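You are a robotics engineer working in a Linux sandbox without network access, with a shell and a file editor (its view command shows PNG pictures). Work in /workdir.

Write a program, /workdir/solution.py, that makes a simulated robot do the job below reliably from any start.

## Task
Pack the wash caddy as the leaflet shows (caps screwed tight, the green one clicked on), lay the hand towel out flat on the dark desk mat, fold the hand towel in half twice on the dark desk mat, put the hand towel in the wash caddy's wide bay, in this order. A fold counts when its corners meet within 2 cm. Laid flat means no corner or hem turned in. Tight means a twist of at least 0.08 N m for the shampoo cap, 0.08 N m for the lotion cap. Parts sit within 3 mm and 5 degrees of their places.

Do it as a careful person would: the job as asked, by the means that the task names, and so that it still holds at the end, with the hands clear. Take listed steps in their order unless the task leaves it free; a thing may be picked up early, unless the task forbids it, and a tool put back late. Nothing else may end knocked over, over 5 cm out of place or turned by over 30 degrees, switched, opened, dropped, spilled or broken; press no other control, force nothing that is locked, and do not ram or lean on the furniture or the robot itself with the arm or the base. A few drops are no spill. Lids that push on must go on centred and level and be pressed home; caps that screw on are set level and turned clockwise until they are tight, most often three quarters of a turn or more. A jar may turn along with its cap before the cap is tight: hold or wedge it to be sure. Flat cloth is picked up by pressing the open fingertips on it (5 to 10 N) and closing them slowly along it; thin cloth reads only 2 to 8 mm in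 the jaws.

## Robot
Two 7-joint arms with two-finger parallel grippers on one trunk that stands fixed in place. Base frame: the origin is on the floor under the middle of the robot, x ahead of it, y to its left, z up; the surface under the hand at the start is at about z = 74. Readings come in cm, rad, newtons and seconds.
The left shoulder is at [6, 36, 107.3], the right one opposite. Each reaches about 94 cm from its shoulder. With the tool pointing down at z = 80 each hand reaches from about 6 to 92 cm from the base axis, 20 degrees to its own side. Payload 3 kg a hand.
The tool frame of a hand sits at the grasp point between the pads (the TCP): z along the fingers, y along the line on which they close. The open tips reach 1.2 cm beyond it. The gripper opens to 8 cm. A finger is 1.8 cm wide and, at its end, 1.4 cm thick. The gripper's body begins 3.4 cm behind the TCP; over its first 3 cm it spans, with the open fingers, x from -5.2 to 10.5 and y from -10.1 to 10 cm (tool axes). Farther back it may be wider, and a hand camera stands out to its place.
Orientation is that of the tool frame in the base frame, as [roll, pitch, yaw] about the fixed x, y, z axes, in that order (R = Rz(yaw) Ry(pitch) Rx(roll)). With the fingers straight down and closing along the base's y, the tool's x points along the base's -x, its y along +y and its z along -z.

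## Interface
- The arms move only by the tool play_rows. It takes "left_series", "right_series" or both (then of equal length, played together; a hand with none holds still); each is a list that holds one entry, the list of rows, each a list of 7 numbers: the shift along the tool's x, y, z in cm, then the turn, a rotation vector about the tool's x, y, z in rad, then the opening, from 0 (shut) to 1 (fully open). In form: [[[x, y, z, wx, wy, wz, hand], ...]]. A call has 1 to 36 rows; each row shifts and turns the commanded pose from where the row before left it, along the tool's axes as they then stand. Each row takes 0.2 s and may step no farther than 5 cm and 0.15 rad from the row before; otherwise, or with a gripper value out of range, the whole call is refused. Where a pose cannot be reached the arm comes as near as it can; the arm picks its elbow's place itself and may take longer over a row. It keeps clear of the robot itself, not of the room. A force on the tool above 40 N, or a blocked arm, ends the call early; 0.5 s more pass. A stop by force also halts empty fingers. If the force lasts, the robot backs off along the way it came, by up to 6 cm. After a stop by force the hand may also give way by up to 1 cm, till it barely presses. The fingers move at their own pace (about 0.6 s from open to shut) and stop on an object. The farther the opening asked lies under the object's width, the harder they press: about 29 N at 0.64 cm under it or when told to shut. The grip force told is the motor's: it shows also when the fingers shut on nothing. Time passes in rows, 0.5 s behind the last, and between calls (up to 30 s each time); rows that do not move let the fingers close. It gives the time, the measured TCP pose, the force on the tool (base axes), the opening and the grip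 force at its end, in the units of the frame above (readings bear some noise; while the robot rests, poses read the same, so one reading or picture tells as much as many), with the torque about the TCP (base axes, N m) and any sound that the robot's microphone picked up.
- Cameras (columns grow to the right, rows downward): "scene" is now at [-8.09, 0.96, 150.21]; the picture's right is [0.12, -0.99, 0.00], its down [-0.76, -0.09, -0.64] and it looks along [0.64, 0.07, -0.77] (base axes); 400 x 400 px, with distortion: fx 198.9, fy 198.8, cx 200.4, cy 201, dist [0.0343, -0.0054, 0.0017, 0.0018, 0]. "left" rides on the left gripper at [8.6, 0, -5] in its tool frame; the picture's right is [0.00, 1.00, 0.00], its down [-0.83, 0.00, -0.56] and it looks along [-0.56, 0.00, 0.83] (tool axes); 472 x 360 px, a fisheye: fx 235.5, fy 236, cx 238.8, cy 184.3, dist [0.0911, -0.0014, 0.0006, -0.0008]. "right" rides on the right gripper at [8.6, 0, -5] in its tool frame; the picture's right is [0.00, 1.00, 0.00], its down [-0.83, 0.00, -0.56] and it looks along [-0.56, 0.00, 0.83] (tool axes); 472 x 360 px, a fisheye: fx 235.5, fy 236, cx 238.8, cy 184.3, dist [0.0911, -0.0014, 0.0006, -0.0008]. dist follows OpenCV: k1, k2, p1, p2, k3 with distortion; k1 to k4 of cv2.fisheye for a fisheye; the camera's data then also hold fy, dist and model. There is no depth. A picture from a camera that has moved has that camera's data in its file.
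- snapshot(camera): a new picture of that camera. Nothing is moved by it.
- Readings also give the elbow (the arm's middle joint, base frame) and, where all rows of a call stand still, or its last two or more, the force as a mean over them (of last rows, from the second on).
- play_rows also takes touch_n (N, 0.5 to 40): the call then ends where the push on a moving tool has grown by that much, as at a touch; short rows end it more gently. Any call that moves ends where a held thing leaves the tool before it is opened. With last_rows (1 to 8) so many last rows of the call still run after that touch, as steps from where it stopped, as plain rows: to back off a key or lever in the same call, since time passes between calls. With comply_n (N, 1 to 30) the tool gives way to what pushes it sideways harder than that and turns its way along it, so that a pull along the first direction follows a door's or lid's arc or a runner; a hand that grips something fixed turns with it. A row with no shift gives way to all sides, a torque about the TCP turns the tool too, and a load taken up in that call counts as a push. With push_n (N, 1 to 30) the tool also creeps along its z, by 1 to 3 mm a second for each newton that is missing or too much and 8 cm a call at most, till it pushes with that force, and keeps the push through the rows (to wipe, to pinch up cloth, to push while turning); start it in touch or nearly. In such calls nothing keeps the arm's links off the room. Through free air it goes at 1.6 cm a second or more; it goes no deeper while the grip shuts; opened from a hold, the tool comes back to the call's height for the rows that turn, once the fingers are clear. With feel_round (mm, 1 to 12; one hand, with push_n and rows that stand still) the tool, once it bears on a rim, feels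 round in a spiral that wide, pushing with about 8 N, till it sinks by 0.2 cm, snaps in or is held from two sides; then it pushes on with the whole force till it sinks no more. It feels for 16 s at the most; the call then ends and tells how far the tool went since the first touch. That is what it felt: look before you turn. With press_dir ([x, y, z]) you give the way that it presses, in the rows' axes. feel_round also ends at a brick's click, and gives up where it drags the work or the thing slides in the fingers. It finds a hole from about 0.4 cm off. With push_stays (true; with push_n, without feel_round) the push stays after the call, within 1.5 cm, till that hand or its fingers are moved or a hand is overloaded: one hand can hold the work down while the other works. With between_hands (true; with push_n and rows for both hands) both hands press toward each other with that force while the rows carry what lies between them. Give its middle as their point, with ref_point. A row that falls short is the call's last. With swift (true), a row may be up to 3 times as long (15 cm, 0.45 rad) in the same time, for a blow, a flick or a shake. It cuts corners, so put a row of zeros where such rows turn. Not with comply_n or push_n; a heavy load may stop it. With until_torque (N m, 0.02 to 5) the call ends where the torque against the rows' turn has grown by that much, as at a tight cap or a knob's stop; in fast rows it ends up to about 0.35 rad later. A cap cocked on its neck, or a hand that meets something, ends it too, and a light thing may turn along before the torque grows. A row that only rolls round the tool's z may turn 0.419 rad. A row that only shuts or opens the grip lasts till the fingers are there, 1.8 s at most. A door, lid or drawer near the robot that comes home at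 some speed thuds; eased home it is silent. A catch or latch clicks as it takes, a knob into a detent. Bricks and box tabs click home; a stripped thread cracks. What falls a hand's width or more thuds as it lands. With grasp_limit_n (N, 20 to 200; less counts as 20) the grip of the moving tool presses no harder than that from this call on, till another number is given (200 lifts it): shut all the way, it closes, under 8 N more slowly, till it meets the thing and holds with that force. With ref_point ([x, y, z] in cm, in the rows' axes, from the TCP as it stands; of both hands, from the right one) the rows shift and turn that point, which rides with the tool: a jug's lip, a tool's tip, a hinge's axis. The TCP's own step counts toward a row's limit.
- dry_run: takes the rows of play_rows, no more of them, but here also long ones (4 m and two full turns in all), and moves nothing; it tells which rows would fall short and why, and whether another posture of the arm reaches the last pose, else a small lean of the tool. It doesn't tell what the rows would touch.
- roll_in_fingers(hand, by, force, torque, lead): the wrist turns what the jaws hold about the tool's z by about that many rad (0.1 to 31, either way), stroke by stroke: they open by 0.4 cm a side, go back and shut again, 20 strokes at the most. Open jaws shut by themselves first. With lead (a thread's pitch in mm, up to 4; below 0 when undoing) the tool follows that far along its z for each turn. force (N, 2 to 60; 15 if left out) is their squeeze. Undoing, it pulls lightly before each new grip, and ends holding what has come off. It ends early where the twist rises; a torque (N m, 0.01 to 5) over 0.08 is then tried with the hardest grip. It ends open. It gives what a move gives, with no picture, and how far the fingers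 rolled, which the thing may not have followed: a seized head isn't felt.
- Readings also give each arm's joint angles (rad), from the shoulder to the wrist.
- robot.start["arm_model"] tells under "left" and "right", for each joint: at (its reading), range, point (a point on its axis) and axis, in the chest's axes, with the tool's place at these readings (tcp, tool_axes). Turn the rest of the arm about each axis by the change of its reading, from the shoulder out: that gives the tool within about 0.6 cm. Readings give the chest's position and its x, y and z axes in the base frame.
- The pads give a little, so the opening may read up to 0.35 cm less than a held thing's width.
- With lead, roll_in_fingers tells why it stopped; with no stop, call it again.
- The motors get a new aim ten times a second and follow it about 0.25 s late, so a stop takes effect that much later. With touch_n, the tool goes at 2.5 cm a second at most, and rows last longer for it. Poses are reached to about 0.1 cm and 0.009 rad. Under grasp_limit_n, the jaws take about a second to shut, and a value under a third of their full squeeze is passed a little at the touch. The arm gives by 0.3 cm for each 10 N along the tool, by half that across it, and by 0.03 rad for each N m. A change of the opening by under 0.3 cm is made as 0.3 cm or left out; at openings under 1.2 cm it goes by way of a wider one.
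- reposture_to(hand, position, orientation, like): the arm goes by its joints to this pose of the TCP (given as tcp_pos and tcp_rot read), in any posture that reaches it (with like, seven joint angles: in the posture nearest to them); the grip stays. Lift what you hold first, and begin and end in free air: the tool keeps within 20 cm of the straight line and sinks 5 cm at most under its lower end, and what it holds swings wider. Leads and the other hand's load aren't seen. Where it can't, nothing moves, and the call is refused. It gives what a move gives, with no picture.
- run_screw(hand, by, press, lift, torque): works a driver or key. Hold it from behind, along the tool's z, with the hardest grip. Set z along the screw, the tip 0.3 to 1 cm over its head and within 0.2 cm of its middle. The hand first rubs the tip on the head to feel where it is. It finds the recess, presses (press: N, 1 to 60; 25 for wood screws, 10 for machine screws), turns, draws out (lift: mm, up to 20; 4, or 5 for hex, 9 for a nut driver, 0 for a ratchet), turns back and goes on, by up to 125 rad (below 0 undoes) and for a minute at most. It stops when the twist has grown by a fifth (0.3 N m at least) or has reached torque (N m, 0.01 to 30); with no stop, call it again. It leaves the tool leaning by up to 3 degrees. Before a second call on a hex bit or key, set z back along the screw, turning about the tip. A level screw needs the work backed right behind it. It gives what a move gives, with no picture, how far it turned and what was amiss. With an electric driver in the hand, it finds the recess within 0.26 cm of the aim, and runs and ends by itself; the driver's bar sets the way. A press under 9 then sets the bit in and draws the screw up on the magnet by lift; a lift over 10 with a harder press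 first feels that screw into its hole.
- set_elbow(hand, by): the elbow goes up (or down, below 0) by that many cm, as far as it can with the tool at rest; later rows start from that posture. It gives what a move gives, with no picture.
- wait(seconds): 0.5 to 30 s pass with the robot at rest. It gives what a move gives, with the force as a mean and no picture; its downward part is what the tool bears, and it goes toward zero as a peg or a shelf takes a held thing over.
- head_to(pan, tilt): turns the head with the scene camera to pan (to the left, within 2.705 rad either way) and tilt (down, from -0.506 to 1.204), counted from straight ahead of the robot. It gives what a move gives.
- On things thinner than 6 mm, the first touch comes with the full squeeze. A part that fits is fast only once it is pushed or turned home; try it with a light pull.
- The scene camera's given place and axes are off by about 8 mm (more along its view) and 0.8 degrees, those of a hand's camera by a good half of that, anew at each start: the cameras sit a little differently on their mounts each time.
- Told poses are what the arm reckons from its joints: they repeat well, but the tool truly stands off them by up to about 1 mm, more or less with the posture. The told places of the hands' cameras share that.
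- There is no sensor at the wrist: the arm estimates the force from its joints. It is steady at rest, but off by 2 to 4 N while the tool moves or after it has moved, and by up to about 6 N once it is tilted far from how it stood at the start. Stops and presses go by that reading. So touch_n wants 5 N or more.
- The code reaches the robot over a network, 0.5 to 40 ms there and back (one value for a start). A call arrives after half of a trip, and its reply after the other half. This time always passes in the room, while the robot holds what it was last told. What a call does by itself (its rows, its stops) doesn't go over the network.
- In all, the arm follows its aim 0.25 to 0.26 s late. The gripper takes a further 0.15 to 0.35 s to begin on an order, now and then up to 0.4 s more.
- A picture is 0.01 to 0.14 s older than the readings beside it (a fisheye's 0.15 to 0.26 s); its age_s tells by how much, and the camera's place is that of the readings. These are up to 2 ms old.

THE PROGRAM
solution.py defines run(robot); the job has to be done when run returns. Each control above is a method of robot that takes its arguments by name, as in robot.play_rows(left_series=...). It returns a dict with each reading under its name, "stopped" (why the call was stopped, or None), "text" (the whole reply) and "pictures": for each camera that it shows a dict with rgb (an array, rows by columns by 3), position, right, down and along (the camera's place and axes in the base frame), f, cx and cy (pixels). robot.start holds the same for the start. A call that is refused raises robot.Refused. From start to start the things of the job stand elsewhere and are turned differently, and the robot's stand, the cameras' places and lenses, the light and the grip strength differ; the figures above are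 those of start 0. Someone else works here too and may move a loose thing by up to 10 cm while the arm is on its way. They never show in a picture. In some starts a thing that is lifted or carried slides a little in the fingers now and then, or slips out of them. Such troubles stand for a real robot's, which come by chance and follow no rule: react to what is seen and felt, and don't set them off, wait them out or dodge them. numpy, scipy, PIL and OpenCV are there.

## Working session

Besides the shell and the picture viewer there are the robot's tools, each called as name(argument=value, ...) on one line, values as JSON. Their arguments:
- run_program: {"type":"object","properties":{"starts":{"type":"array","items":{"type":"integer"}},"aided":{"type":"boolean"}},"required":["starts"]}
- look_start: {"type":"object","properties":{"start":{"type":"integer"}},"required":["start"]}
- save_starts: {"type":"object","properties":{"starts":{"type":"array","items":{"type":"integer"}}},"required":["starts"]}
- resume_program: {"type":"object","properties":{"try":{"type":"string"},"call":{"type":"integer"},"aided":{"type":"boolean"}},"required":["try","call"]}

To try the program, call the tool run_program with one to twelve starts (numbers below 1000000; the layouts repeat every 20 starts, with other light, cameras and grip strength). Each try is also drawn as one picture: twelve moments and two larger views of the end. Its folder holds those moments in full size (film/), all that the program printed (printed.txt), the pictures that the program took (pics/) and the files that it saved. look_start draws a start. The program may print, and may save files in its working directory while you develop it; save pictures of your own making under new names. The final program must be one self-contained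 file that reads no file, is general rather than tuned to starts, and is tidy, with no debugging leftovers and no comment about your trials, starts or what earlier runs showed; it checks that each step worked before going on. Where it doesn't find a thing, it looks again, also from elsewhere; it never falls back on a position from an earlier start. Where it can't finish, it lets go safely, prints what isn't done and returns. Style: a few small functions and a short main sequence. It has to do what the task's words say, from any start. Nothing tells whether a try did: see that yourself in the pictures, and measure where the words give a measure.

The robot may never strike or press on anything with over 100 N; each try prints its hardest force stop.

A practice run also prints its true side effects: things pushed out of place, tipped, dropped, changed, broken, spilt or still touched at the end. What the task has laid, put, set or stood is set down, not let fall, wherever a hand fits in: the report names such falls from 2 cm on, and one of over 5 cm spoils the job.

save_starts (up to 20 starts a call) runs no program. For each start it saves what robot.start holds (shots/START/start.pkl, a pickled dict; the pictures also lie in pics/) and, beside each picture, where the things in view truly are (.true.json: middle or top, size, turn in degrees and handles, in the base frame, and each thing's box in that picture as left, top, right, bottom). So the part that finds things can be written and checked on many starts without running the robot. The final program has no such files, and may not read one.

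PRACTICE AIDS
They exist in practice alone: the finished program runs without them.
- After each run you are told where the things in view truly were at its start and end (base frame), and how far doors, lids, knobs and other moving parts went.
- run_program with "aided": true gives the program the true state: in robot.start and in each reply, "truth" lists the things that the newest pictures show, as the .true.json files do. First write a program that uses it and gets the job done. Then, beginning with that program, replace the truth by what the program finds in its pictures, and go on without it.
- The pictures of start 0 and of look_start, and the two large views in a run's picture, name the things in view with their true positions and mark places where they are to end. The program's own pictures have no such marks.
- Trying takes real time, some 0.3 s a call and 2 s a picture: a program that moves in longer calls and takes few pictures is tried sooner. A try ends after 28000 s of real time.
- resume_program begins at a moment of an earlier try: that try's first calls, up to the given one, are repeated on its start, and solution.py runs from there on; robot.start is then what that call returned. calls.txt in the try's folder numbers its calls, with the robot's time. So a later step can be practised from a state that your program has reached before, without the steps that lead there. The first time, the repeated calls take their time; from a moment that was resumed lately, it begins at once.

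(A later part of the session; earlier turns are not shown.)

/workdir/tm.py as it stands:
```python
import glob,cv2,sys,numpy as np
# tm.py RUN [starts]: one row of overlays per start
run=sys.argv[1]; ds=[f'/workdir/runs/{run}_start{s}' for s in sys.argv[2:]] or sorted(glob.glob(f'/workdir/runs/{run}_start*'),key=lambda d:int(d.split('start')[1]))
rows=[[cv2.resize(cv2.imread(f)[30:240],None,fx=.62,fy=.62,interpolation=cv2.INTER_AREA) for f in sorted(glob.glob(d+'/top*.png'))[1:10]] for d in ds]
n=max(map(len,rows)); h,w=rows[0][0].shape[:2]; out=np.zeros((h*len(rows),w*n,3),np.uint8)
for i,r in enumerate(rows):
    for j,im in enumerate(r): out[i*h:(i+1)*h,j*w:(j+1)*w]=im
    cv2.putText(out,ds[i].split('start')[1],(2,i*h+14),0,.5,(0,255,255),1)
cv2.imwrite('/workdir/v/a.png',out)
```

run_program(starts=[0,1,2,3,4,6,7,8,9,13,18,19], aided=true)

```text
start 0: the program ran to its end; ended at 271 s after 120 calls; force stops 0; side effects: none; picture: runs/022_start0/film.png
truly, at the start (base frame, cm): shampoo bottle middle [45.0, -27.8, 79.4], turned -90.0 degrees; lotion bottle middle [62.0, -27.8, 79.4], turned -90.0 degrees; mist bottle middle [53.5, -27.8, 80.2], turned -90.0 degrees; shampoo cap middle [53.5, -34.5, 75.4], turned -90.0 degrees; lotion cap middle [45.0, -34.5, 75.4], turned -90.0 degrees; mist cap middle [62.0, -34.5, 76.2], turned -90.0 degrees; hand towel middle [54.9, 31.5, 76.6], its own corners [[47.3, 41.1, 74.3], [59.6, 38.6, 74.3], [69.5, 27.6, 74.6], [53.3, 38.6, 76.8]], 23% lying open; dark desk mat top [58.5, 9.0, 74.0], turned -90.0 degrees; wash caddy's wide bay top [53.5, -2.4, 74.6], turned -90.0 degrees; wash caddy middle [53.5, -7.0, 76.3], turned -90.0 degrees; wash caddy leaflet middle [81.2, -4.0, 87.3],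 turned -86.0 degrees; bottle tray middle [53.5, -31.0, 74.6], turned -90.0 degrees
truly, at the end (base frame, cm): shampoo bottle middle [45.0, -27.8, 79.4], turned -90.0 degrees; lotion bottle middle [62.0, -27.8, 79.4], turned -90.0 degrees; mist bottle middle [53.5, -27.8, 80.2], turned -90.0 degrees; shampoo cap middle [53.5, -34.5, 75.4], turned -90.0 degrees; lotion cap middle [45.0, -34.5, 75.4], turned -90.0 degrees; mist cap middle [62.0, -34.5, 76.2], turned -90.0 degrees; hand towel middle [55.1, -3.3, 75.9], its own corners [[51.7, -11.8, 77.0], [48.9, -11.1, 77.9], [49.5, -11.4, 78.3], [49.8, -11.7, 77.3]], 25% lying open; dark desk mat top [58.5, 9.0, 74.0], turned -90.0 degrees; wash caddy's wide bay top [53.5, -2.4, 74.6], turned -90.0 degrees; wash caddy middle [53.5, -7.0, 76.3], turned -90.0 degrees; bottle tray middle [53.5, -31.0, 74.6], turned -90.0 degrees; wash caddy leaflet middle [81.2, -4.0, 87.3], turned -86.0 degrees
truly, parts that move: socket bar switch turns from -6 (shut) to 6 (open) degrees: -6 at the start, -6 to -6 on the way, -6 at the end

start 1: the program ran to its end; ended at 356 s after 134 calls; force stops 0; side effects: none; picture: runs/022_start1/film.png
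truly, at the start (base frame, cm): shampoo bottle middle [50.0, -42.8, 79.4], turned -90.0 degrees; lotion bottle middle [67.0, -42.8, 79.4], turned -90.0 degrees; mist bottle middle [58.5, -42.8, 80.2], turned -90.0 degrees; shampoo cap middle [58.5, -49.5, 75.4], turned -90.0 degrees; lotion cap middle [50.0, -49.5, 75.4], turned -90.0 degrees; mist cap middle [67.0, -49.5, 76.2], turned -90.0 degrees; hand towel middle [59.9, 16.5, 76.6], its own corners [[52.3, 26.1, 74.3], [64.6, 23.6, 74.3], [74.5, 12.6, 74.6], [58.3, 23.6, 76.8]], 23% lying open; dark desk mat top [63.5, -6.0, 74.0], turned -90.0 degrees; wash caddy's wide bay top [58.5, -17.4, 74.6], turned -90.0 degrees; wash caddy middle [58.5, -22.0, 76.3], turned -90.0 degrees; bottle tray middle [58.5, -46.0, 74.6], turned -90.0 degrees; wash caddy leaflet middle [86.7, -20.3, 87.3], turned -92.0 degrees
truly, at the end (base frame, cm): shampoo bottle middle [50.0, -42.8, 79.4], turned -90.0 degrees; lotion bottle middle [67.0, -42.8, 79.4], turned -90.0 degrees; mist bottle middle [58.5, -42.8, 80.2], turned -90.0 degrees; lotion cap middle [50.0, -49.5, 75.4], turned -90.0 degrees; hand towel middle [62.3, 22.9, 74.9], its own corners [[61.0, 15.3, 74.3], [47.8, 3.3, 74.9], [59.7, 29.0, 74.3], [78.0, 42.3, 74.3]], 58% lying open; dark desk mat top [63.5, -6.0, 74.0], turned -90.0 degrees; wash caddy's wide bay top [58.5, -17.4, 74.6], turned -90.0 degrees; socket bar switch middle [98.9, 19.8, 82.1], turned to -6.0 degrees (shut -6.0, open 6.0); wash caddy middle [58.5, -22.0, 76.3], turned -90.0 degrees; wash caddy leaflet middle [86.7, -20.3, 87.3], turned -92.0 degrees
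truly, parts that move: socket bar switch turns from -6 (shut) to 6 (open) degrees: -6 at the start, -6 to -6 on the way, -6 at the end
stopped in row 3 (left hand): the held thing left the tool; the commanded pose is now the measured one
stopped in row 8 (left hand): the held thing left the tool; the commanded pose is now the measured one
stopped in row 3 (left hand): the held thing left the tool; the commanded pose is now the measured one
stopped in row 3 (left hand): the held thing left the tool; the commanded pose is now the measured one
stopped in row 3 (left hand): the held thing left the tool; the commanded pose is now the measured one
give up the towel does not come flat

start 2: the program ran to its end; ended at 308 s after 138 calls; force stops 0; side effects: none; picture: runs/022_start2/film.png
truly, at the start (base frame, cm): shampoo bottle middle [45.0, -32.8, 79.4], turned -90.0 degrees; lotion bottle middle [62.0, -32.8, 79.4], turned -90.0 degrees; mist bottle middle [53.5, -32.8, 80.2], turned -90.0 degrees; shampoo cap middle [53.5, -39.5, 75.4], turned -90.0 degrees; lotion cap middle [45.0, -39.5, 75.4], turned -90.0 degrees; mist cap middle [62.0, -39.5, 76.2], turned -90.0 degrees; hand towel middle [54.9, 26.5, 76.6], its own corners [[47.3, 36.1, 74.3], [59.6, 33.6, 74.3], [69.5, 22.6, 74.6], [53.3, 33.6, 76.8]], 23% lying open; dark desk mat top [58.5, 4.0, 74.0], turned -90.0 degrees; wash caddy's wide bay top [53.5, -7.4, 74.6], turned -90.0 degrees; bottle tray middle [53.5, -36.0, 74.6], turned -90.0 degrees; wash caddy middle [53.5, -12.0, 76.3], turned -90.0 degrees; wash caddy leaflet middle [82.3, -11.5, 87.3], turned -92.0 degrees
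truly, at the end (base frame, cm): shampoo bottle middle [45.0, -32.8, 79.4], turned -90.0 degrees; lotion bottle middle [62.0, -32.8, 79.4], turned -90.0 degrees; mist bottle middle [53.5, -32.8, 80.2], turned -90.0 degrees; shampoo cap middle [53.5, -39.5, 75.4], turned -90.0 degrees; lotion cap middle [45.0, -39.5, 75.4], turned -90.0 degrees; mist cap middle [62.0, -39.5, 76.2], turned -90.0 degrees; hand towel middle [54.7, -7.2, 76.0], its own corners [[46.3, -14.0, 75.9], [46.4, -14.8, 77.2], [47.8, -15.5, 75.1], [45.8, -14.6, 75.4]], 25% lying open; dark desk mat top [58.5, 4.0, 74.0], turned -90.0 degrees; wash caddy's wide bay top [53.5, -7.4, 74.6], turned -90.0 degrees; wash caddy middle [53.5, -12.0, 76.3], turned -90.0 degrees; bottle tray middle [53.5, -36.0, 74.6], turned -90.0 degrees; wash caddy leaflet middle [82.3, -11.5, 87.3], turned -92.0 degrees
truly, parts that move: socket bar switch turns from -6 (shut) to 6 (open) degrees: -6 at the start, -6 to -6 on the way, -6 at the end

start 3: the program ran to its end; ended at 359 s after 127 calls; force stops 0; side effects: none; picture: runs/022_start3/film.png
truly, at the start (base frame, cm): shampoo bottle middle [45.0, -47.8, 79.4], turned -90.0 degrees; lotion bottle middle [62.0, -47.8, 79.4], turned -90.0 degrees; mist bottle middle [53.5, -47.8, 80.2], turned -90.0 degrees; shampoo cap middle [53.5, -54.5, 75.4], turned -90.0 degrees; lotion cap middle [45.0, -54.5, 75.4], turned -90.0 degrees; mist cap middle [62.0, -54.5, 76.2], turned -90.0 degrees; hand towel middle [54.9, 11.5, 76.6], its own corners [[47.3, 21.1, 74.3], [59.6, 18.6, 74.3], [69.5, 7.6, 74.6], [53.3, 18.6, 76.8]], 23% lying open; dark desk mat top [58.5, -11.0, 74.0], turned -90.0 degrees; wash caddy's wide bay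 top [53.5, -22.4, 74.6], turned -90.0 degrees; bottle tray middle [53.5, -51.0, 74.6], turned -90.0 degrees; wash caddy middle [53.5, -27.0, 76.3], turned -90.0 degrees; wash caddy leaflet middle [82.9, -26.4, 87.3], turned -93.0 degrees; socket bar switch middle [93.9, 14.8, 82.1], turned to -6.0 degrees (shut -6.0, open 6.0)
truly, at the end (base frame, cm): shampoo bottle middle [45.0, -47.8, 79.4], turned -90.0 degrees; lotion bottle middle [62.0, -47.8, 79.4], turned -90.0 degrees; mist bottle middle [53.5, -47.8, 80.2], turned -90.0 degrees; shampoo cap middle [53.5, -54.5, 75.4], turned -90.0 degrees; lotion cap middle [45.0, -54.5, 75.4], turned -90.0 degrees; mist cap middle [62.0, -54.5, 76.2], turned -90.0 degrees; hand towel middle [55.0, 20.9, 74.7], its own corners [[43.4, 14.2, 74.3], [61.3, -3.8, 75.0], [41.1, 30.8, 74.9], [63.9, 44.7, 76.4]], 59% lying open; dark desk mat top [58.5, -11.0, 74.0], turned -90.0 degrees; wash caddy's wide bay top [53.5, -22.4, 74.6], turned -90.0 degrees; bottle tray middle [53.5, -51.0, 74.6], turned -90.0 degrees; wash caddy middle [53.5, -27.0, 76.3], turned -90.0 degrees; wash caddy leaflet middle [82.9, -26.4, 87.3], turned -93.0 degrees
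truly, parts that move: socket bar switch turns from -6 (shut) to 6 (open) degrees: -6 at the start, -6 to -6 on the way, -6 at the end
stopped in row 3 (left hand): the held thing left the tool; the commanded pose is now the measured one
stopped in row 3 (left hand): the held thing left the tool; the commanded pose is now the measured one
stopped in row 3 (left hand): the held thing left the tool; the commanded pose is now the measured one
the pinch got no cloth
give up the towel does not come flat

start 4: the program ran to its end; ended at 338 s after 128 calls; force stops 0; side effects: none; picture: runs/022_start4/film.png
truly, at the start (base frame, cm): shampoo bottle middle [40.0, -37.8, 79.4], turned -90.0 degrees; lotion bottle middle [57.0, -37.8, 79.4], turned -90.0 degrees; mist bottle middle [48.5, -37.8, 80.2], turned -90.0 degrees; shampoo cap middle [48.5, -44.5, 75.4], turned -90.0 degrees; lotion cap middle [40.0, -44.5, 75.4], turned -90.0 degrees; mist cap middle [57.0, -44.5, 76.2], turned -90.0 degrees; hand towel middle [49.9, 21.5, 76.6], its own corners [[42.3, 31.1, 74.3], [54.6, 28.6, 74.3], [64.5, 17.6, 74.6], [48.3, 28.6, 76.8]], 23% lying open; dark desk mat top [53.5, -1.0, 74.0], turned -90.0 degrees; wash caddy's wide bay top [48.5, -12.4, 74.6], turned -90.0 degrees; wash caddy middle [48.5, -17.0, 76.3], turned -90.0 degrees; bottle tray middle [48.5, -41.0, 74.6], turned -90.0 degrees; socket bar switch middle [88.9, 24.8, 82.1], turned to -6.0 degrees (shut -6.0, open 6.0); wash caddy leaflet middle [78.2, -13.7, 87.3], turned -99.0 degrees
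truly, at the end (base frame, cm): shampoo bottle middle [40.0, -37.8, 79.4], turned -90.0 degrees; lotion bottle middle [57.0, -37.8, 79.4], turned -90.0 degrees; mist bottle middle [48.5, -37.8, 80.2], turned -90.0 degrees; shampoo cap middle [48.5, -44.5, 75.4], turned -90.0 degrees; lotion cap middle [40.0, -44.5, 75.4], turned -90.0 degrees; mist cap middle [57.0, -44.5, 76.2], turned -90.0 degrees; hand towel middle [48.9, -12.7, 75.9], its own corners [[41.1, -21.7, 75.9], [42.3, -21.7, 76.5], [41.7, -20.8, 74.9], [40.2, -20.7, 75.1]], 26% lying open; dark desk mat top [53.5, -1.0, 74.0], turned -90.0 degrees; wash caddy's wide bay top [48.5, -12.4, 74.6], turned -90.0 degrees; wash caddy middle [48.5, -17.0, 76.3], turned -90.0 degrees; bottle tray middle [48.5, -41.0, 74.6], turned -90.0 degrees; wash caddy leaflet middle [78.2, -13.7, 87.3], turned -99.0 degrees
truly, parts that move: socket bar switch turns from -6 (shut) to 6 (open) degrees: -6 at the start, -6 to -6 on the way, -6 at the end

start 6: the program ran to its end; ended at 272 s after 121 calls; force stops 0; side effects: none; picture: runs/022_start6/film.png
truly, at the start (base frame, cm): shampoo bottle middle [35.0, -47.8, 79.4], turned -90.0 degrees; lotion bottle middle [52.0, -47.8, 79.4], turned -90.0 degrees; mist bottle middle [43.5, -47.8, 80.2], turned -90.0 degrees; shampoo cap middle [43.5, -54.5, 75.4], turned -90.0 degrees; lotion cap middle [35.0, -54.5, 75.4], turned -90.0 degrees; mist cap middle [52.0, -54.5, 76.2], turned -90.0 degrees; hand towel middle [44.9, 11.5, 76.6], its own corners [[37.3, 21.1, 74.3], [49.6, 18.6, 74.3], [59.5, 7.6, 74.6], [43.3, 18.6, 76.8]], 23% lying open; dark desk mat top [48.5, -11.0, 74.0], turned -90.0 degrees; wash caddy's wide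 bay top [43.5, -22.4, 74.6], turned -90.0 degrees; wash caddy middle [43.5, -27.0, 76.3], turned -90.0 degrees; socket bar switch middle [83.9, 14.8, 82.1], turned to -6.0 degrees (shut -6.0, open 6.0); wash caddy leaflet middle [71.5, -25.4, 87.3], turned -92.0 degrees; bottle tray middle [43.5, -51.0, 74.6], turned -90.0 degrees
truly, at the end (base frame, cm): shampoo bottle middle [35.0, -47.8, 79.4], turned -90.0 degrees; lotion bottle middle [52.0, -47.8, 79.4], turned -90.0 degrees; mist bottle middle [43.5, -47.8, 80.2], turned -90.0 degrees; shampoo cap middle [43.5, -54.5, 75.4], turned -90.0 degrees; lotion cap middle [35.0, -54.5, 75.4], turned -90.0 degrees; mist cap middle [52.0, -54.5, 76.2], turned -90.0 degrees; hand towel middle [44.7, -22.2, 75.8], its own corners [[36.1, -29.9, 76.9], [34.2, -28.2, 76.5], [34.8, -29.1, 75.6], [35.7, -28.1, 74.9]], 26% lying open; dark desk mat top [48.5, -11.0, 74.0], turned -90.0 degrees; wash caddy's wide bay top [43.5, -22.4, 74.6], turned -90.0 degrees; wash caddy middle [43.5, -27.0, 76.3], turned -90.0 degrees; bottle tray middle [43.5, -51.0, 74.6], turned -90.0 degrees; wash caddy leaflet middle [71.5, -25.4, 87.3], turned -92.0 degrees
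truly, parts that move: socket bar switch turns from -6 (shut) to 6 (open) degrees: -6 at the start, -6 to -6 on the way, -6 at the end

start 7: the program ran to its end; ended at 460 s after 169 calls; force stops 0; side effects: none; picture: runs/022_start7/film.png
truly, at the start (base frame, cm): shampoo bottle middle [40.0, -47.8, 79.4], turned -90.0 degrees; lotion bottle middle [57.0, -47.8, 79.4], turned -90.0 degrees; mist bottle middle [48.5, -47.8, 80.2], turned -90.0 degrees; shampoo cap middle [48.5, -54.5, 75.4], turned -90.0 degrees; lotion cap middle [40.0, -54.5, 75.4], turned -90.0 degrees; mist cap middle [57.0, -54.5, 76.2], turned -90.0 degrees; hand towel middle [49.9, 11.5, 76.6], its own corners [[42.3, 21.1, 74.3], [54.6, 18.6, 74.3], [64.5, 7.6, 74.6], [48.3, 18.6, 76.8]], 23% lying open; dark desk mat top [53.5, -11.0, 74.0], turned -90.0 degrees; wash caddy's wide bay top [48.5, -22.4, 74.6], turned -90.0 degrees; wash caddy middle [48.5, -27.0, 76.3], turned -90.0 degrees; socket bar switch middle [88.9, 14.8, 82.1], turned to -6.0 degrees (shut -6.0, open 6.0); bottle tray middle [48.5, -51.0, 74.6], turned -90.0 degrees; wash caddy leaflet middle [75.5, -28.0, 87.3], turned -90.0 degrees
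truly, at the end (base frame, cm): shampoo bottle middle [40.0, -47.8, 79.4], turned -90.0 degrees; lotion bottle middle [57.0, -47.8, 79.4], turned -90.0 degrees; mist bottle middle [48.5, -47.8, 80.2], turned -90.0 degrees; shampoo cap middle [48.5, -54.5, 75.4], turned -90.0 degrees; lotion cap middle [40.0, -54.5, 75.4], turned -90.0 degrees; mist cap middle [57.0, -54.5, 76.2], turned -90.0 degrees; hand towel middle [52.2, 21.4, 74.3], its own corners [[36.4, 2.1, 74.3], [63.4, 0.7, 75.7], [68.5, 40.4, 74.3], [42.0, 43.0, 74.8]], 98% lying open; dark desk mat top [53.5, -11.0, 74.0], turned -90.0 degrees; wash caddy's wide bay top [48.5, -22.4, 74.6], turned -90.0 degrees; socket bar switch middle [88.9, 14.8, 82.1], turned to -6.0 degrees (shut -6.0, open 6.0); wash caddy leaflet middle [75.5, -28.0, 87.3], turned -90.0 degrees; wash caddy middle [48.5, -27.0, 76.3], turned -90.0 degrees
truly, parts that move: socket bar switch turns from -6 (shut) to 6 (open) degrees: -6 at the start, -6 to -6 on the way, -6 at the end
the pinch got no cloth
stopped in row 14 (left hand): the held thing left the tool; the commanded pose is now the measured one
give up the towel does not come flat

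start 8: the program ran to its end; ended at 374 s after 148 calls; force stops 0; side effects: none; picture: runs/022_start8/film.png
truly, at the start (base frame, cm): shampoo bottle middle [45.0, -37.8, 79.4], turned -90.0 degrees; lotion bottle middle [62.0, -37.8, 79.4], turned -90.0 degrees; mist bottle middle [53.5, -37.8, 80.2], turned -90.0 degrees; shampoo cap middle [53.5, -44.5, 75.4], turned -90.0 degrees; lotion cap middle [45.0, -44.5, 75.4], turned -90.0 degrees; mist cap middle [62.0, -44.5, 76.2], turned -90.0 degrees; hand towel middle [54.9, 21.5, 76.6], its own corners [[47.3, 31.1, 74.3], [59.6, 28.6, 74.3], [69.5, 17.6, 74.6], [53.3, 28.6, 76.8]], 23% lying open; dark desk mat top [58.5, -1.0, 74.0], turned -90.0 degrees; wash caddy's wide bay top [53.5, -12.4, 74.6], turned -90.0 degrees; wash caddy middle [53.5, -17.0, 76.3], turned -90.0 degrees; bottle tray middle [53.5, -41.0, 74.6], turned -90.0 degrees; wash caddy leaflet middle [80.3, -16.0, 87.3], turned -88.0 degrees; socket bar switch middle [93.9, 24.8, 82.1], turned to -6.0 degrees (shut -6.0, open 6.0)
truly, at the end (base frame, cm): shampoo bottle middle [45.0, -37.8, 79.4], turned -90.0 degrees; lotion bottle middle [62.0, -37.8, 79.4], turned -90.0 degrees; mist bottle middle [53.5, -37.8, 80.2], turned -90.0 degrees; shampoo cap middle [53.5, -44.5, 75.4], turned -90.0 degrees; lotion cap middle [45.0, -44.5, 75.4], turned -90.0 degrees; mist cap middle [62.0, -44.5, 76.2], turned -90.0 degrees; hand towel middle [54.7, -12.9, 75.9], its own corners [[47.3, -21.7, 74.9], [48.2, -21.8, 77.2], [48.7, -21.4, 74.9], [46.7, -21.2, 75.1]], 25% lying open; dark desk mat top [58.5, -1.0, 74.0], turned -90.0 degrees; wash caddy's wide bay top [53.5, -12.4, 74.6], turned -90.0 degrees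; wash caddy middle [53.5, -17.0, 76.3], turned -90.0 degrees; bottle tray middle [53.5, -41.0, 74.6], turned -90.0 degrees; wash caddy leaflet middle [80.3, -16.0, 87.3], turned -88.0 degrees
truly, parts that move: socket bar switch turns from -6 (shut) to 6 (open) degrees: -6 at the start, -6 to -6 on the way, -6 at the end
the pinch got no cloth
stopped in row 3 (right hand): the held thing left the tool; the commanded pose is now the measured one

start 9: the program ran to its end; ended at 411 s after 158 calls; force stops 0; side effects: none; picture: runs/022_start9/film.png
truly, at the start (base frame, cm): shampoo bottle middle [35.0, -32.8, 79.4], turned -90.0 degrees; lotion bottle middle [52.0, -32.8, 79.4], turned -90.0 degrees; mist bottle middle [43.5, -32.8, 80.2], turned -90.0 degrees; shampoo cap middle [43.5, -39.5, 75.4], turned -90.0 degrees; lotion cap middle [35.0, -39.5, 75.4], turned -90.0 degrees; mist cap middle [52.0, -39.5, 76.2], turned -90.0 degrees; hand towel middle [44.9, 26.5, 76.6], its own corners [[37.3, 36.1, 74.3], [49.6, 33.6, 74.3], [59.5, 22.6, 74.6], [43.3, 33.6, 76.8]], 23% lying open; dark desk mat top [48.5, 4.0, 74.0], turned -90.0 degrees; wash caddy's wide bay top [43.5, -7.4, 74.6], turned -90.0 degrees; wash caddy leaflet middle [70.5, -13.0, 87.3], turned -90.0 degrees; socket bar switch middle [83.9, 29.8, 82.1], turned to -6.0 degrees (shut -6.0, open 6.0); bottle tray middle [43.5, -36.0, 74.6], turned -90.0 degrees; wash caddy middle [43.5, -12.0, 76.3], turned -90.0 degrees
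truly, at the end (base frame, cm): shampoo bottle middle [35.0, -32.8, 79.4], turned -90.0 degrees; lotion bottle middle [52.0, -32.8, 79.4], turned -90.0 degrees; mist bottle middle [43.5, -32.8, 80.2], turned -90.0 degrees; lotion cap middle [35.0, -39.5, 75.4], turned -90.0 degrees; mist cap middle [52.0, -39.5, 76.2], turned -90.0 degrees; hand towel middle [44.9, 36.7, 74.3], its own corners [[31.9, 57.9, 74.4], [58.9, 57.1, 75.6], [58.2, 15.6, 75.2], [30.6, 16.2, 74.3]], 100% lying open; dark desk mat top [48.5, 4.0, 74.0], turned -90.0 degrees; wash caddy's wide bay top [43.5, -7.4, 74.6], turned -90.0 degrees; socket bar switch middle [83.9, 29.8, 82.1], turned to -6.0 degrees (shut -6.0, open 6.0); wash caddy middle [43.5, -12.0, 76.3], turned -90.0 degrees; wash caddy leaflet middle [70.5, -13.0, 87.3], turned -90.0 degrees
truly, parts that move: socket bar switch turns from -6 (shut) to 6 (open) degrees: -6 at the start, -6 to -6 on the way, -6 at the end
the pinch got no cloth
stopped in row 3 (left hand): the held thing left the tool; the commanded pose is now the measured one
give up the towel does not come flat

start 13: the program ran to its end; ended at 348 s after 149 calls; force stops 0; side effects: none; picture: runs/022_start13/film.png
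truly, at the start (base frame, cm): shampoo bottle middle [35.0, -37.8, 79.4], turned -90.0 degrees; lotion bottle middle [52.0, -37.8, 79.4], turned -90.0 degrees; mist bottle middle [43.5, -37.8, 80.2], turned -90.0 degrees; shampoo cap middle [43.5, -44.5, 75.4], turned -90.0 degrees; lotion cap middle [35.0, -44.5, 75.4], turned -90.0 degrees; mist cap middle [52.0, -44.5, 76.2], turned -90.0 degrees; hand towel middle [44.9, 21.5, 76.6], its own corners [[37.3, 31.1, 74.3], [49.6, 28.6, 74.3], [59.5, 17.6, 74.6], [43.3, 28.6, 76.8]], 23% lying open; dark desk mat top [48.5, -1.0, 74.0], turned -90.0 degrees; wash caddy's wide bay top [43.5, -12.4, 74.6], turned -90.0 degrees; wash caddy middle [43.5, -17.0, 76.3], turned -90.0 degrees; wash caddy leaflet middle [71.8, -15.1, 87.3], turned -84.0 degrees; bottle tray middle [43.5, -41.0, 74.6], turned -90.0 degrees; socket bar switch middle [83.9, 24.8, 82.1], turned to -6.0 degrees (shut -6.0, open 6.0)
truly, at the end (base frame, cm): shampoo bottle middle [35.0, -37.8, 79.4], turned -90.0 degrees; lotion bottle middle [52.0, -37.8, 79.4], turned -90.0 degrees; mist bottle middle [43.5, -37.8, 80.2], turned -90.0 degrees; shampoo cap middle [43.5, -44.5, 75.4], turned -90.0 degrees; lotion cap middle [35.0, -44.5, 75.4], turned -90.0 degrees; mist cap middle [52.0, -44.5, 76.2], turned -90.0 degrees; hand towel middle [44.2, -12.6, 76.3], its own corners [[37.5, -20.8, 76.6], [37.1, -20.1, 75.9], [36.7, -20.3, 74.9], [39.1, -21.7, 75.4]], 23% lying open; dark desk mat top [48.5, -1.0, 74.0], turned -90.0 degrees; wash caddy's wide bay top [43.5, -12.4, 74.6], turned -90.0 degrees; wash caddy middle [43.5, -17.0, 76.3], turned -90.0 degrees; bottle tray middle [43.5, -41.0, 74.6], turned -90.0 degrees; wash caddy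 leaflet middle [71.8, -15.1, 87.3], turned -84.0 degrees
truly, parts that move: socket bar switch turns from -6 (shut) to 6 (open) degrees: -6 at the start, -6 to -6 on the way, -6 at the end
the pinch got no cloth

start 18: the program ran to its end; ended at 333 s after 128 calls; force stops 0; side effects: none; picture: runs/022_start18/film.png
truly, at the start (base frame, cm): shampoo bottle middle [45.0, -42.8, 79.4], turned -90.0 degrees; lotion bottle middle [62.0, -42.8, 79.4], turned -90.0 degrees; mist bottle middle [53.5, -42.8, 80.2], turned -90.0 degrees; shampoo cap middle [53.5, -49.5, 75.4], turned -90.0 degrees; lotion cap middle [45.0, -49.5, 75.4], turned -90.0 degrees; mist cap middle [62.0, -49.5, 76.2], turned -90.0 degrees; hand towel middle [54.9, 16.5, 76.6], its own corners [[47.3, 26.1, 74.3], [59.6, 23.6, 74.3], [69.5, 12.6, 74.6], [53.3, 23.6, 76.8]], 23% lying open; dark desk mat top [58.5, -6.0, 74.0], turned -90.0 degrees; wash caddy's wide bay top [53.5, -17.4, 74.6], turned -90.0 degrees; wash caddy middle [53.5, -22.0, 76.3], turned -90.0 degrees; bottle tray middle [53.5, -46.0, 74.6], turned -90.0 degrees; wash caddy leaflet middle [83.1, -19.7, 87.3], turned -98.0 degrees; socket bar switch middle [93.9, 19.8, 82.1], turned to -6.0 degrees (shut -6.0, open 6.0)
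truly, at the end (base frame, cm): shampoo bottle middle [45.0, -42.8, 79.4], turned -90.0 degrees; lotion bottle middle [62.0, -42.8, 79.4], turned -90.0 degrees; mist bottle middle [53.5, -42.8, 80.2], turned -90.0 degrees; shampoo cap middle [53.5, -49.5, 75.4], turned -90.0 degrees; lotion cap middle [45.0, -49.5, 75.4], turned -90.0 degrees; mist cap middle [62.0, -49.5, 76.2], turned -90.0 degrees; hand towel middle [54.0, -18.3, 76.4], its own corners [[48.7, -26.0, 77.3], [49.3, -26.8, 78.6], [49.0, -26.8, 76.4], [48.2, -26.7, 77.3]], 21% lying open; dark desk mat top [58.5, -6.0, 74.0], turned -90.0 degrees; wash caddy's wide bay top [53.5, -17.4, 74.6], turned -90.0 degrees; wash caddy middle [53.5, -22.0, 76.3], turned -90.0 degrees; bottle tray middle [53.5, -46.0, 74.6], turned -90.0 degrees; wash caddy leaflet middle [83.1, -19.7, 87.3], turned -98.0 degrees
truly, parts that move: socket bar switch turns from -6 (shut) to 6 (open) degrees: -6 at the start, -6 to -6 on the way, -6 at the end

start 19: the program ran to its end; ended at 478 s after 195 calls; force stops 0; side effects: hand towel is still touched; picture: runs/022_start19/film.png
truly, at the start (base frame, cm): shampoo bottle middle [50.0, -47.8, 79.4], turned -90.0 degrees; lotion bottle middle [67.0, -47.8, 79.4], turned -90.0 degrees; mist bottle middle [58.5, -47.8, 80.2], turned -90.0 degrees; shampoo cap middle [58.5, -54.5, 75.4], turned -90.0 degrees; lotion cap middle [50.0, -54.5, 75.4], turned -90.0 degrees; mist cap middle [67.0, -54.5, 76.2], turned -90.0 degrees; hand towel middle [59.9, 11.5, 76.6], its own corners [[52.3, 21.1, 74.3], [64.6, 18.6, 74.3], [74.5, 7.6, 74.6], [58.3, 18.6, 76.8]], 23% lying open; dark desk mat top [63.5, -11.0, 74.0], turned -90.0 degrees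; wash caddy's wide bay top [58.5, -22.4, 74.6], turned -90.0 degrees; wash caddy middle [58.5, -27.0, 76.3], turned -90.0 degrees; bottle tray middle [58.5, -51.0, 74.6], turned -90.0 degrees; wash caddy leaflet middle [87.0, -24.2, 87.3], turned -83.0 degrees; socket bar switch middle [98.9, 14.8, 82.1], turned to -6.0 degrees (shut -6.0, open 6.0)
truly, at the end (base frame, cm): shampoo bottle middle [50.0, -47.8, 79.4], turned -90.0 degrees; lotion bottle middle [67.0, -47.8, 79.4], turned -90.0 degrees; mist bottle middle [58.5, -47.8, 80.2], turned -90.0 degrees; shampoo cap middle [58.5, -54.5, 75.4], turned -90.0 degrees; lotion cap middle [50.0, -54.5, 75.4], turned -90.0 degrees; mist cap middle [67.0, -54.5, 76.2], turned -90.0 degrees; hand towel middle [59.4, -22.8, 76.1], its own corners [[54.8, -31.7, 76.8], [54.5, -31.7, 76.2], [53.1, -31.7, 75.8], [52.7, -31.4, 74.9]], 23% lying open; dark desk mat top [63.5, -11.0, 74.0], turned -90.0 degrees; wash caddy's wide bay top [58.5, -22.4, 74.6], turned -90.0 degrees; wash caddy middle [58.5, -27.0, 76.3], turned -90.0 degrees; wash caddy leaflet middle [87.0, -24.2, 87.3], turned -83.0 degrees; bottle tray middle [58.5, -51.0, 74.6], turned -90.0 degrees
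truly, parts that move: socket bar switch turns from -6 (shut) to 6 (open) degrees: -6 at the start, -6 to -6 on the way, -6 at the end
stopped in row 3 (left hand): the held thing left the tool; the commanded pose is now the measured one
stopped in row 3 (left hand): the held thing left the tool; the commanded pose is now the measured one
give up a pose was out of reach
```

```bash
cd /workdir; python3 st.py 022; python3 ph.py 022 1; python3 ph.py 022 2; python3 tm.py 022
```

```text
0 tdh flat(27.0,40.5,25.6,41.3) sk-0.9 F1 R(-1.0,-0.6,2.8) L(-1.2,-1.1,1.0) | F2 C(-0.2,-0.6)B(-2.3,-1.4)A(0.2,-0.2) z1.4 M2.8 | F3 C(-0.3,-0.3)B(-0.6,-0.9)A(0.1,1.9) z1.3 M2.9
1 tdt[stopped in row 3 (left hand): the held t]t[stopped in row 8 (left hand): the held t]tdt[stopped in row 3 (left hand): the held t]td[stopped in row 3 (left hand): the held t]d[stopped in row 3 (left hand): the held t][the towel does not come flat] 
2 tdhh flat(27.3,41.5,27.2,41.6) sk0.2 F1 R(-0.6,0.3,2.0) L(-1.0,-1.5,2.0) | F2 C(-0.5,0.3)B(-1.0,0.4)A(-0.4,0.1) z2.1 M1.1 | F3 C(-0.9,-2.0)B(-1.5,-1.5)A(-0.7,-1.4) z2.1 M2.2
3 tdt[stopped in row 3 (left hand): the held t]ttt[stopped in row 3 (left hand): the held t]t[stopped in row 3 (left hand): the held t]tdt[the pinch got no cloth][the towel does not come flat] 
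4 tdhh flat(27.4,40.3,27.1,41.7) sk0.2 F1 R(-0.6,-0.7,1.2) L(-0.2,-0.7,2.4) | F2 C(-0.5,-0.8)B(-0.1,-0.5)A(-0.2,-0.3) z2.2 M0.9 | F3 C(-0.1,-1.5)B(0.9,-0.6)A(0.9,0.6) z1.6 M2.3
6 tdh flat(27.6,40.8,26.5,41.8) sk-0.7 F1 R(-0.3,-1.0,2.1) L(-0.3,-1.1,1.2) | F2 C(-0.1,-0.8)B(-0.7,-1.3)A(-0.1,-0.2) z2.5 M1.5 | F3 C(1.0,-0.9)B(0.1,-1.5)A(1.8,0.4) z2.0 M2.5
7 tdt[the pinch got no cloth]td[stopped in row 14 (left hand): the held ]hhhdh[the towel does not come flat] 
8 th[the pinch got no cloth]d[stopped in row 3 (right hand): the held ]dh flat(27.1,40.6,27.6,41.9) sk0.7 F1 R(-0.9,-0.9,1.3) L(0.1,-1.1,2.5) | F2 C(-0.7,-0.9)B(-0.7,-0.7)A(-1.9,0.1) z1.9 M1.9 | F3 C(-0.2,-2.0)B(0.3,-1.4)A(0.4,-0.5) z2.3 M2.0
9 tdt[the pinch got no cloth]td[stopped in row 3 (left hand): the held t]dtdhh[the towel does not come flat] 
13 t[the pinch got no cloth]tdhh flat(27.2,41.3,27.2,41.2) sk0.3 F1 R(-1.4,0.8,1.9) L(-0.9,-1.7,1.9) | F2 C(-1.2,0.8)B(-0.9,0.5)A(-0.3,0.3) z1.4 M1.4 | F3 C(-1.4,-2.4)B(-1.6,-2.0)A(-0.9,-1.6) z1.7 M2.8
18 tdhh flat(27.3,41.5,27.5,41.7) sk-0.0 F1 R(-0.7,-0.1,1.6) L(-0.8,-1.7,2.2) | F2 C(-0.6,0.0)B(-0.9,0.2)A(-0.4,0.1) z2.2 M0.9 | F3 C(-0.1,-0.8)B(-0.8,-0.3)A(0.0,0.3) z2.2 M1.1
19 tdt[stopped in row 3 (left hand): the held t]td[stopped in row 3 (left hand): the held t]dtdh[a pose was out of reach] flat(27.8,40.8,26.1,41.7) sk-0.6 F1 R(-1.4,0.2,2.8) L(-0.3,-2.0,1.7) | F2 C(-0.3,0.1)B(-0.1,1.3)A(-0.0,0.9) z2.2 M1.3
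0 [0.42, 0.41] pre(-3.4,-1.6,-2.7)(-2.8,1.1,-1.3) G1(0.1,-1.3,-1.2)(-0.2,0.4,0.9) REL1(0.1,-1.0,-1.4)(-0.0,0.4,0.9) ->(2.8,-0.6,-0.3)(2.6,0.6,-2.0)
2 [0.57, 0.53] pre(-3.6,-1.5,-2.6)(-3.6,1.5,-2.6) G1(0.1,-1.3,-1.1)(-0.0,0.8,-1.4) REL1(-0.2,-1.1,-1.3)(-0.6,0.9,-1.2) ->(2.7,-1.0,-1.1)(3.0,1.1,-1.0)
4 [0.55, 0.55] pre(-3.8,-1.4,-2.6)(-3.2,1.5,-2.8) G1(0.0,-1.0,-1.0)(0.1,0.7,-1.3) REL1(-0.1,-1.0,-1.0)(-0.1,0.8,-1.3) ->(3.3,-1.0,-1.8)(3.2,0.6,-0.6)
6 [0.41, 0.32] pre(-3.6,-1.6,-2.8)(-3.3,1.4,-2.0) G1(0.1,-1.4,-1.3)(-0.0,0.3,0.4) REL1(-0.1,-1.4,-1.4)(0.1,0.2,0.4) ->(3.4,-1.0,-1.0)(3.0,0.6,-1.7)
8 [0.43, 0.4] pre(-3.8,-1.4,-2.6)(-3.5,1.5,-2.7) G1(0.1,-1.0,-1.2)(0.1,0.7,-1.4) REL1(-0.0,-1.0,-1.2)(-0.1,0.8,-1.3) ->(3.2,-0.8,-1.7)(3.4,0.6,-0.6)
13 [0.6, 0.6] pre(-3.5,-1.2,-2.4)(-3.7,1.7,-2.7) G1(0.0,-0.8,-1.1)(-0.0,1.4,-1.2) REL1(-0.6,-0.8,-1.0)(-0.5,1.4,-1.1) ->(2.4,-0.1,-1.1)(2.9,1.4,-1.1)
18 [0.43, 0.61] pre(-3.5,-1.7,-2.7)(-3.6,1.4,-2.7) G1(0.1,-1.5,-1.2)(0.0,0.8,-1.4) REL1(-0.4,-1.5,-1.1)(-0.5,0.8,-1.1) ->(2.7,-1.3,-1.4)(2.8,0.9,-0.8)
19 [0.55, 0.4] pre(-3.4,-1.4,-2.7)(-3.1,1.6,-2.4) G1(0.1,-1.1,-1.2)(0.1,0.7,-1.1) REL1(-0.1,-1.2,-1.2)(-0.0,0.8,-1.0) ->(1.9,-0.5,-0.2)(3.6,0.5,-1.3)
0 [0.83] pre(3.0,3.8,-2.0)(4.3,4.8,-2.4) G2(2.2,1.5,-0.1)(3.4,2.5,-1.0) REL2(2.1,1.2,0.6)(3.7,2.5,0.2) ->(2.7,-3.8,-2.9)(5.2,-2.5,-2.6)
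2 [0.71] pre(3.4,2.9,-0.8)(4.4,4.4,-2.2) G2(3.0,-0.6,2.0)(3.6,1.5,-0.9) REL2(3.4,-1.4,0.6)(3.8,1.7,0.2) ->(3.8,-2.4,-3.5)(4.4,-2.7,-2.5)
4 [0.76] pre(3.9,3.3,-0.5)(4.1,4.0,-2.3) G2(4.0,0.1,2.0)(3.4,1.1,-1.1) REL2(4.1,-1.6,0.4)(3.5,1.6,-0.2) ->(4.5,-2.8,-3.5)(4.4,-2.6,-2.5)
6 [0.75] pre(4.1,3.3,-1.7)(4.4,4.4,-2.6) G2(3.5,1.0,0.5)(3.6,1.5,-0.8) REL2(3.5,0.5,0.5)(3.7,2.1,-0.5) ->(4.0,-3.3,-3.1)(4.6,-2.3,-2.2)
8 [1.08] pre(3.6,3.1,-0.4)(3.5,4.2,-2.2) G2(3.6,-0.1,1.9)(2.6,0.5,-0.2) REL2(3.9,-1.3,0.9)(2.6,0.4,0.3) ->(3.9,-2.7,-3.8)(2.8,-1.8,-2.8)
13 [0.7] pre(3.5,2.9,-1.0)(4.4,4.6,-1.7) G2(3.2,-0.1,1.7)(3.1,2.4,-0.7) REL2(3.7,-1.0,0.9)(3.7,2.0,1.0) ->(3.8,-2.6,-3.7)(4.4,-2.9,-3.2)
18 [0.74] pre(3.6,2.7,-0.7)(4.4,4.4,-2.3) G2(3.6,-0.5,1.7)(3.3,1.4,-1.1) REL2(3.7,-1.4,0.6)(3.6,1.8,-0.1) ->(4.0,-2.6,-3.6)(4.5,-2.7,-2.4)
19 [0.77] pre(4.2,2.7,-1.1)(4.5,4.7,-2.5) G2(3.8,-0.3,1.8)(3.1,2.1,-0.3) REL2(4.2,-1.1,0.6)(3.8,1.8,0.5) ->(4.8,-1.7,-3.3)(4.9,-2.1,-2.5)
```

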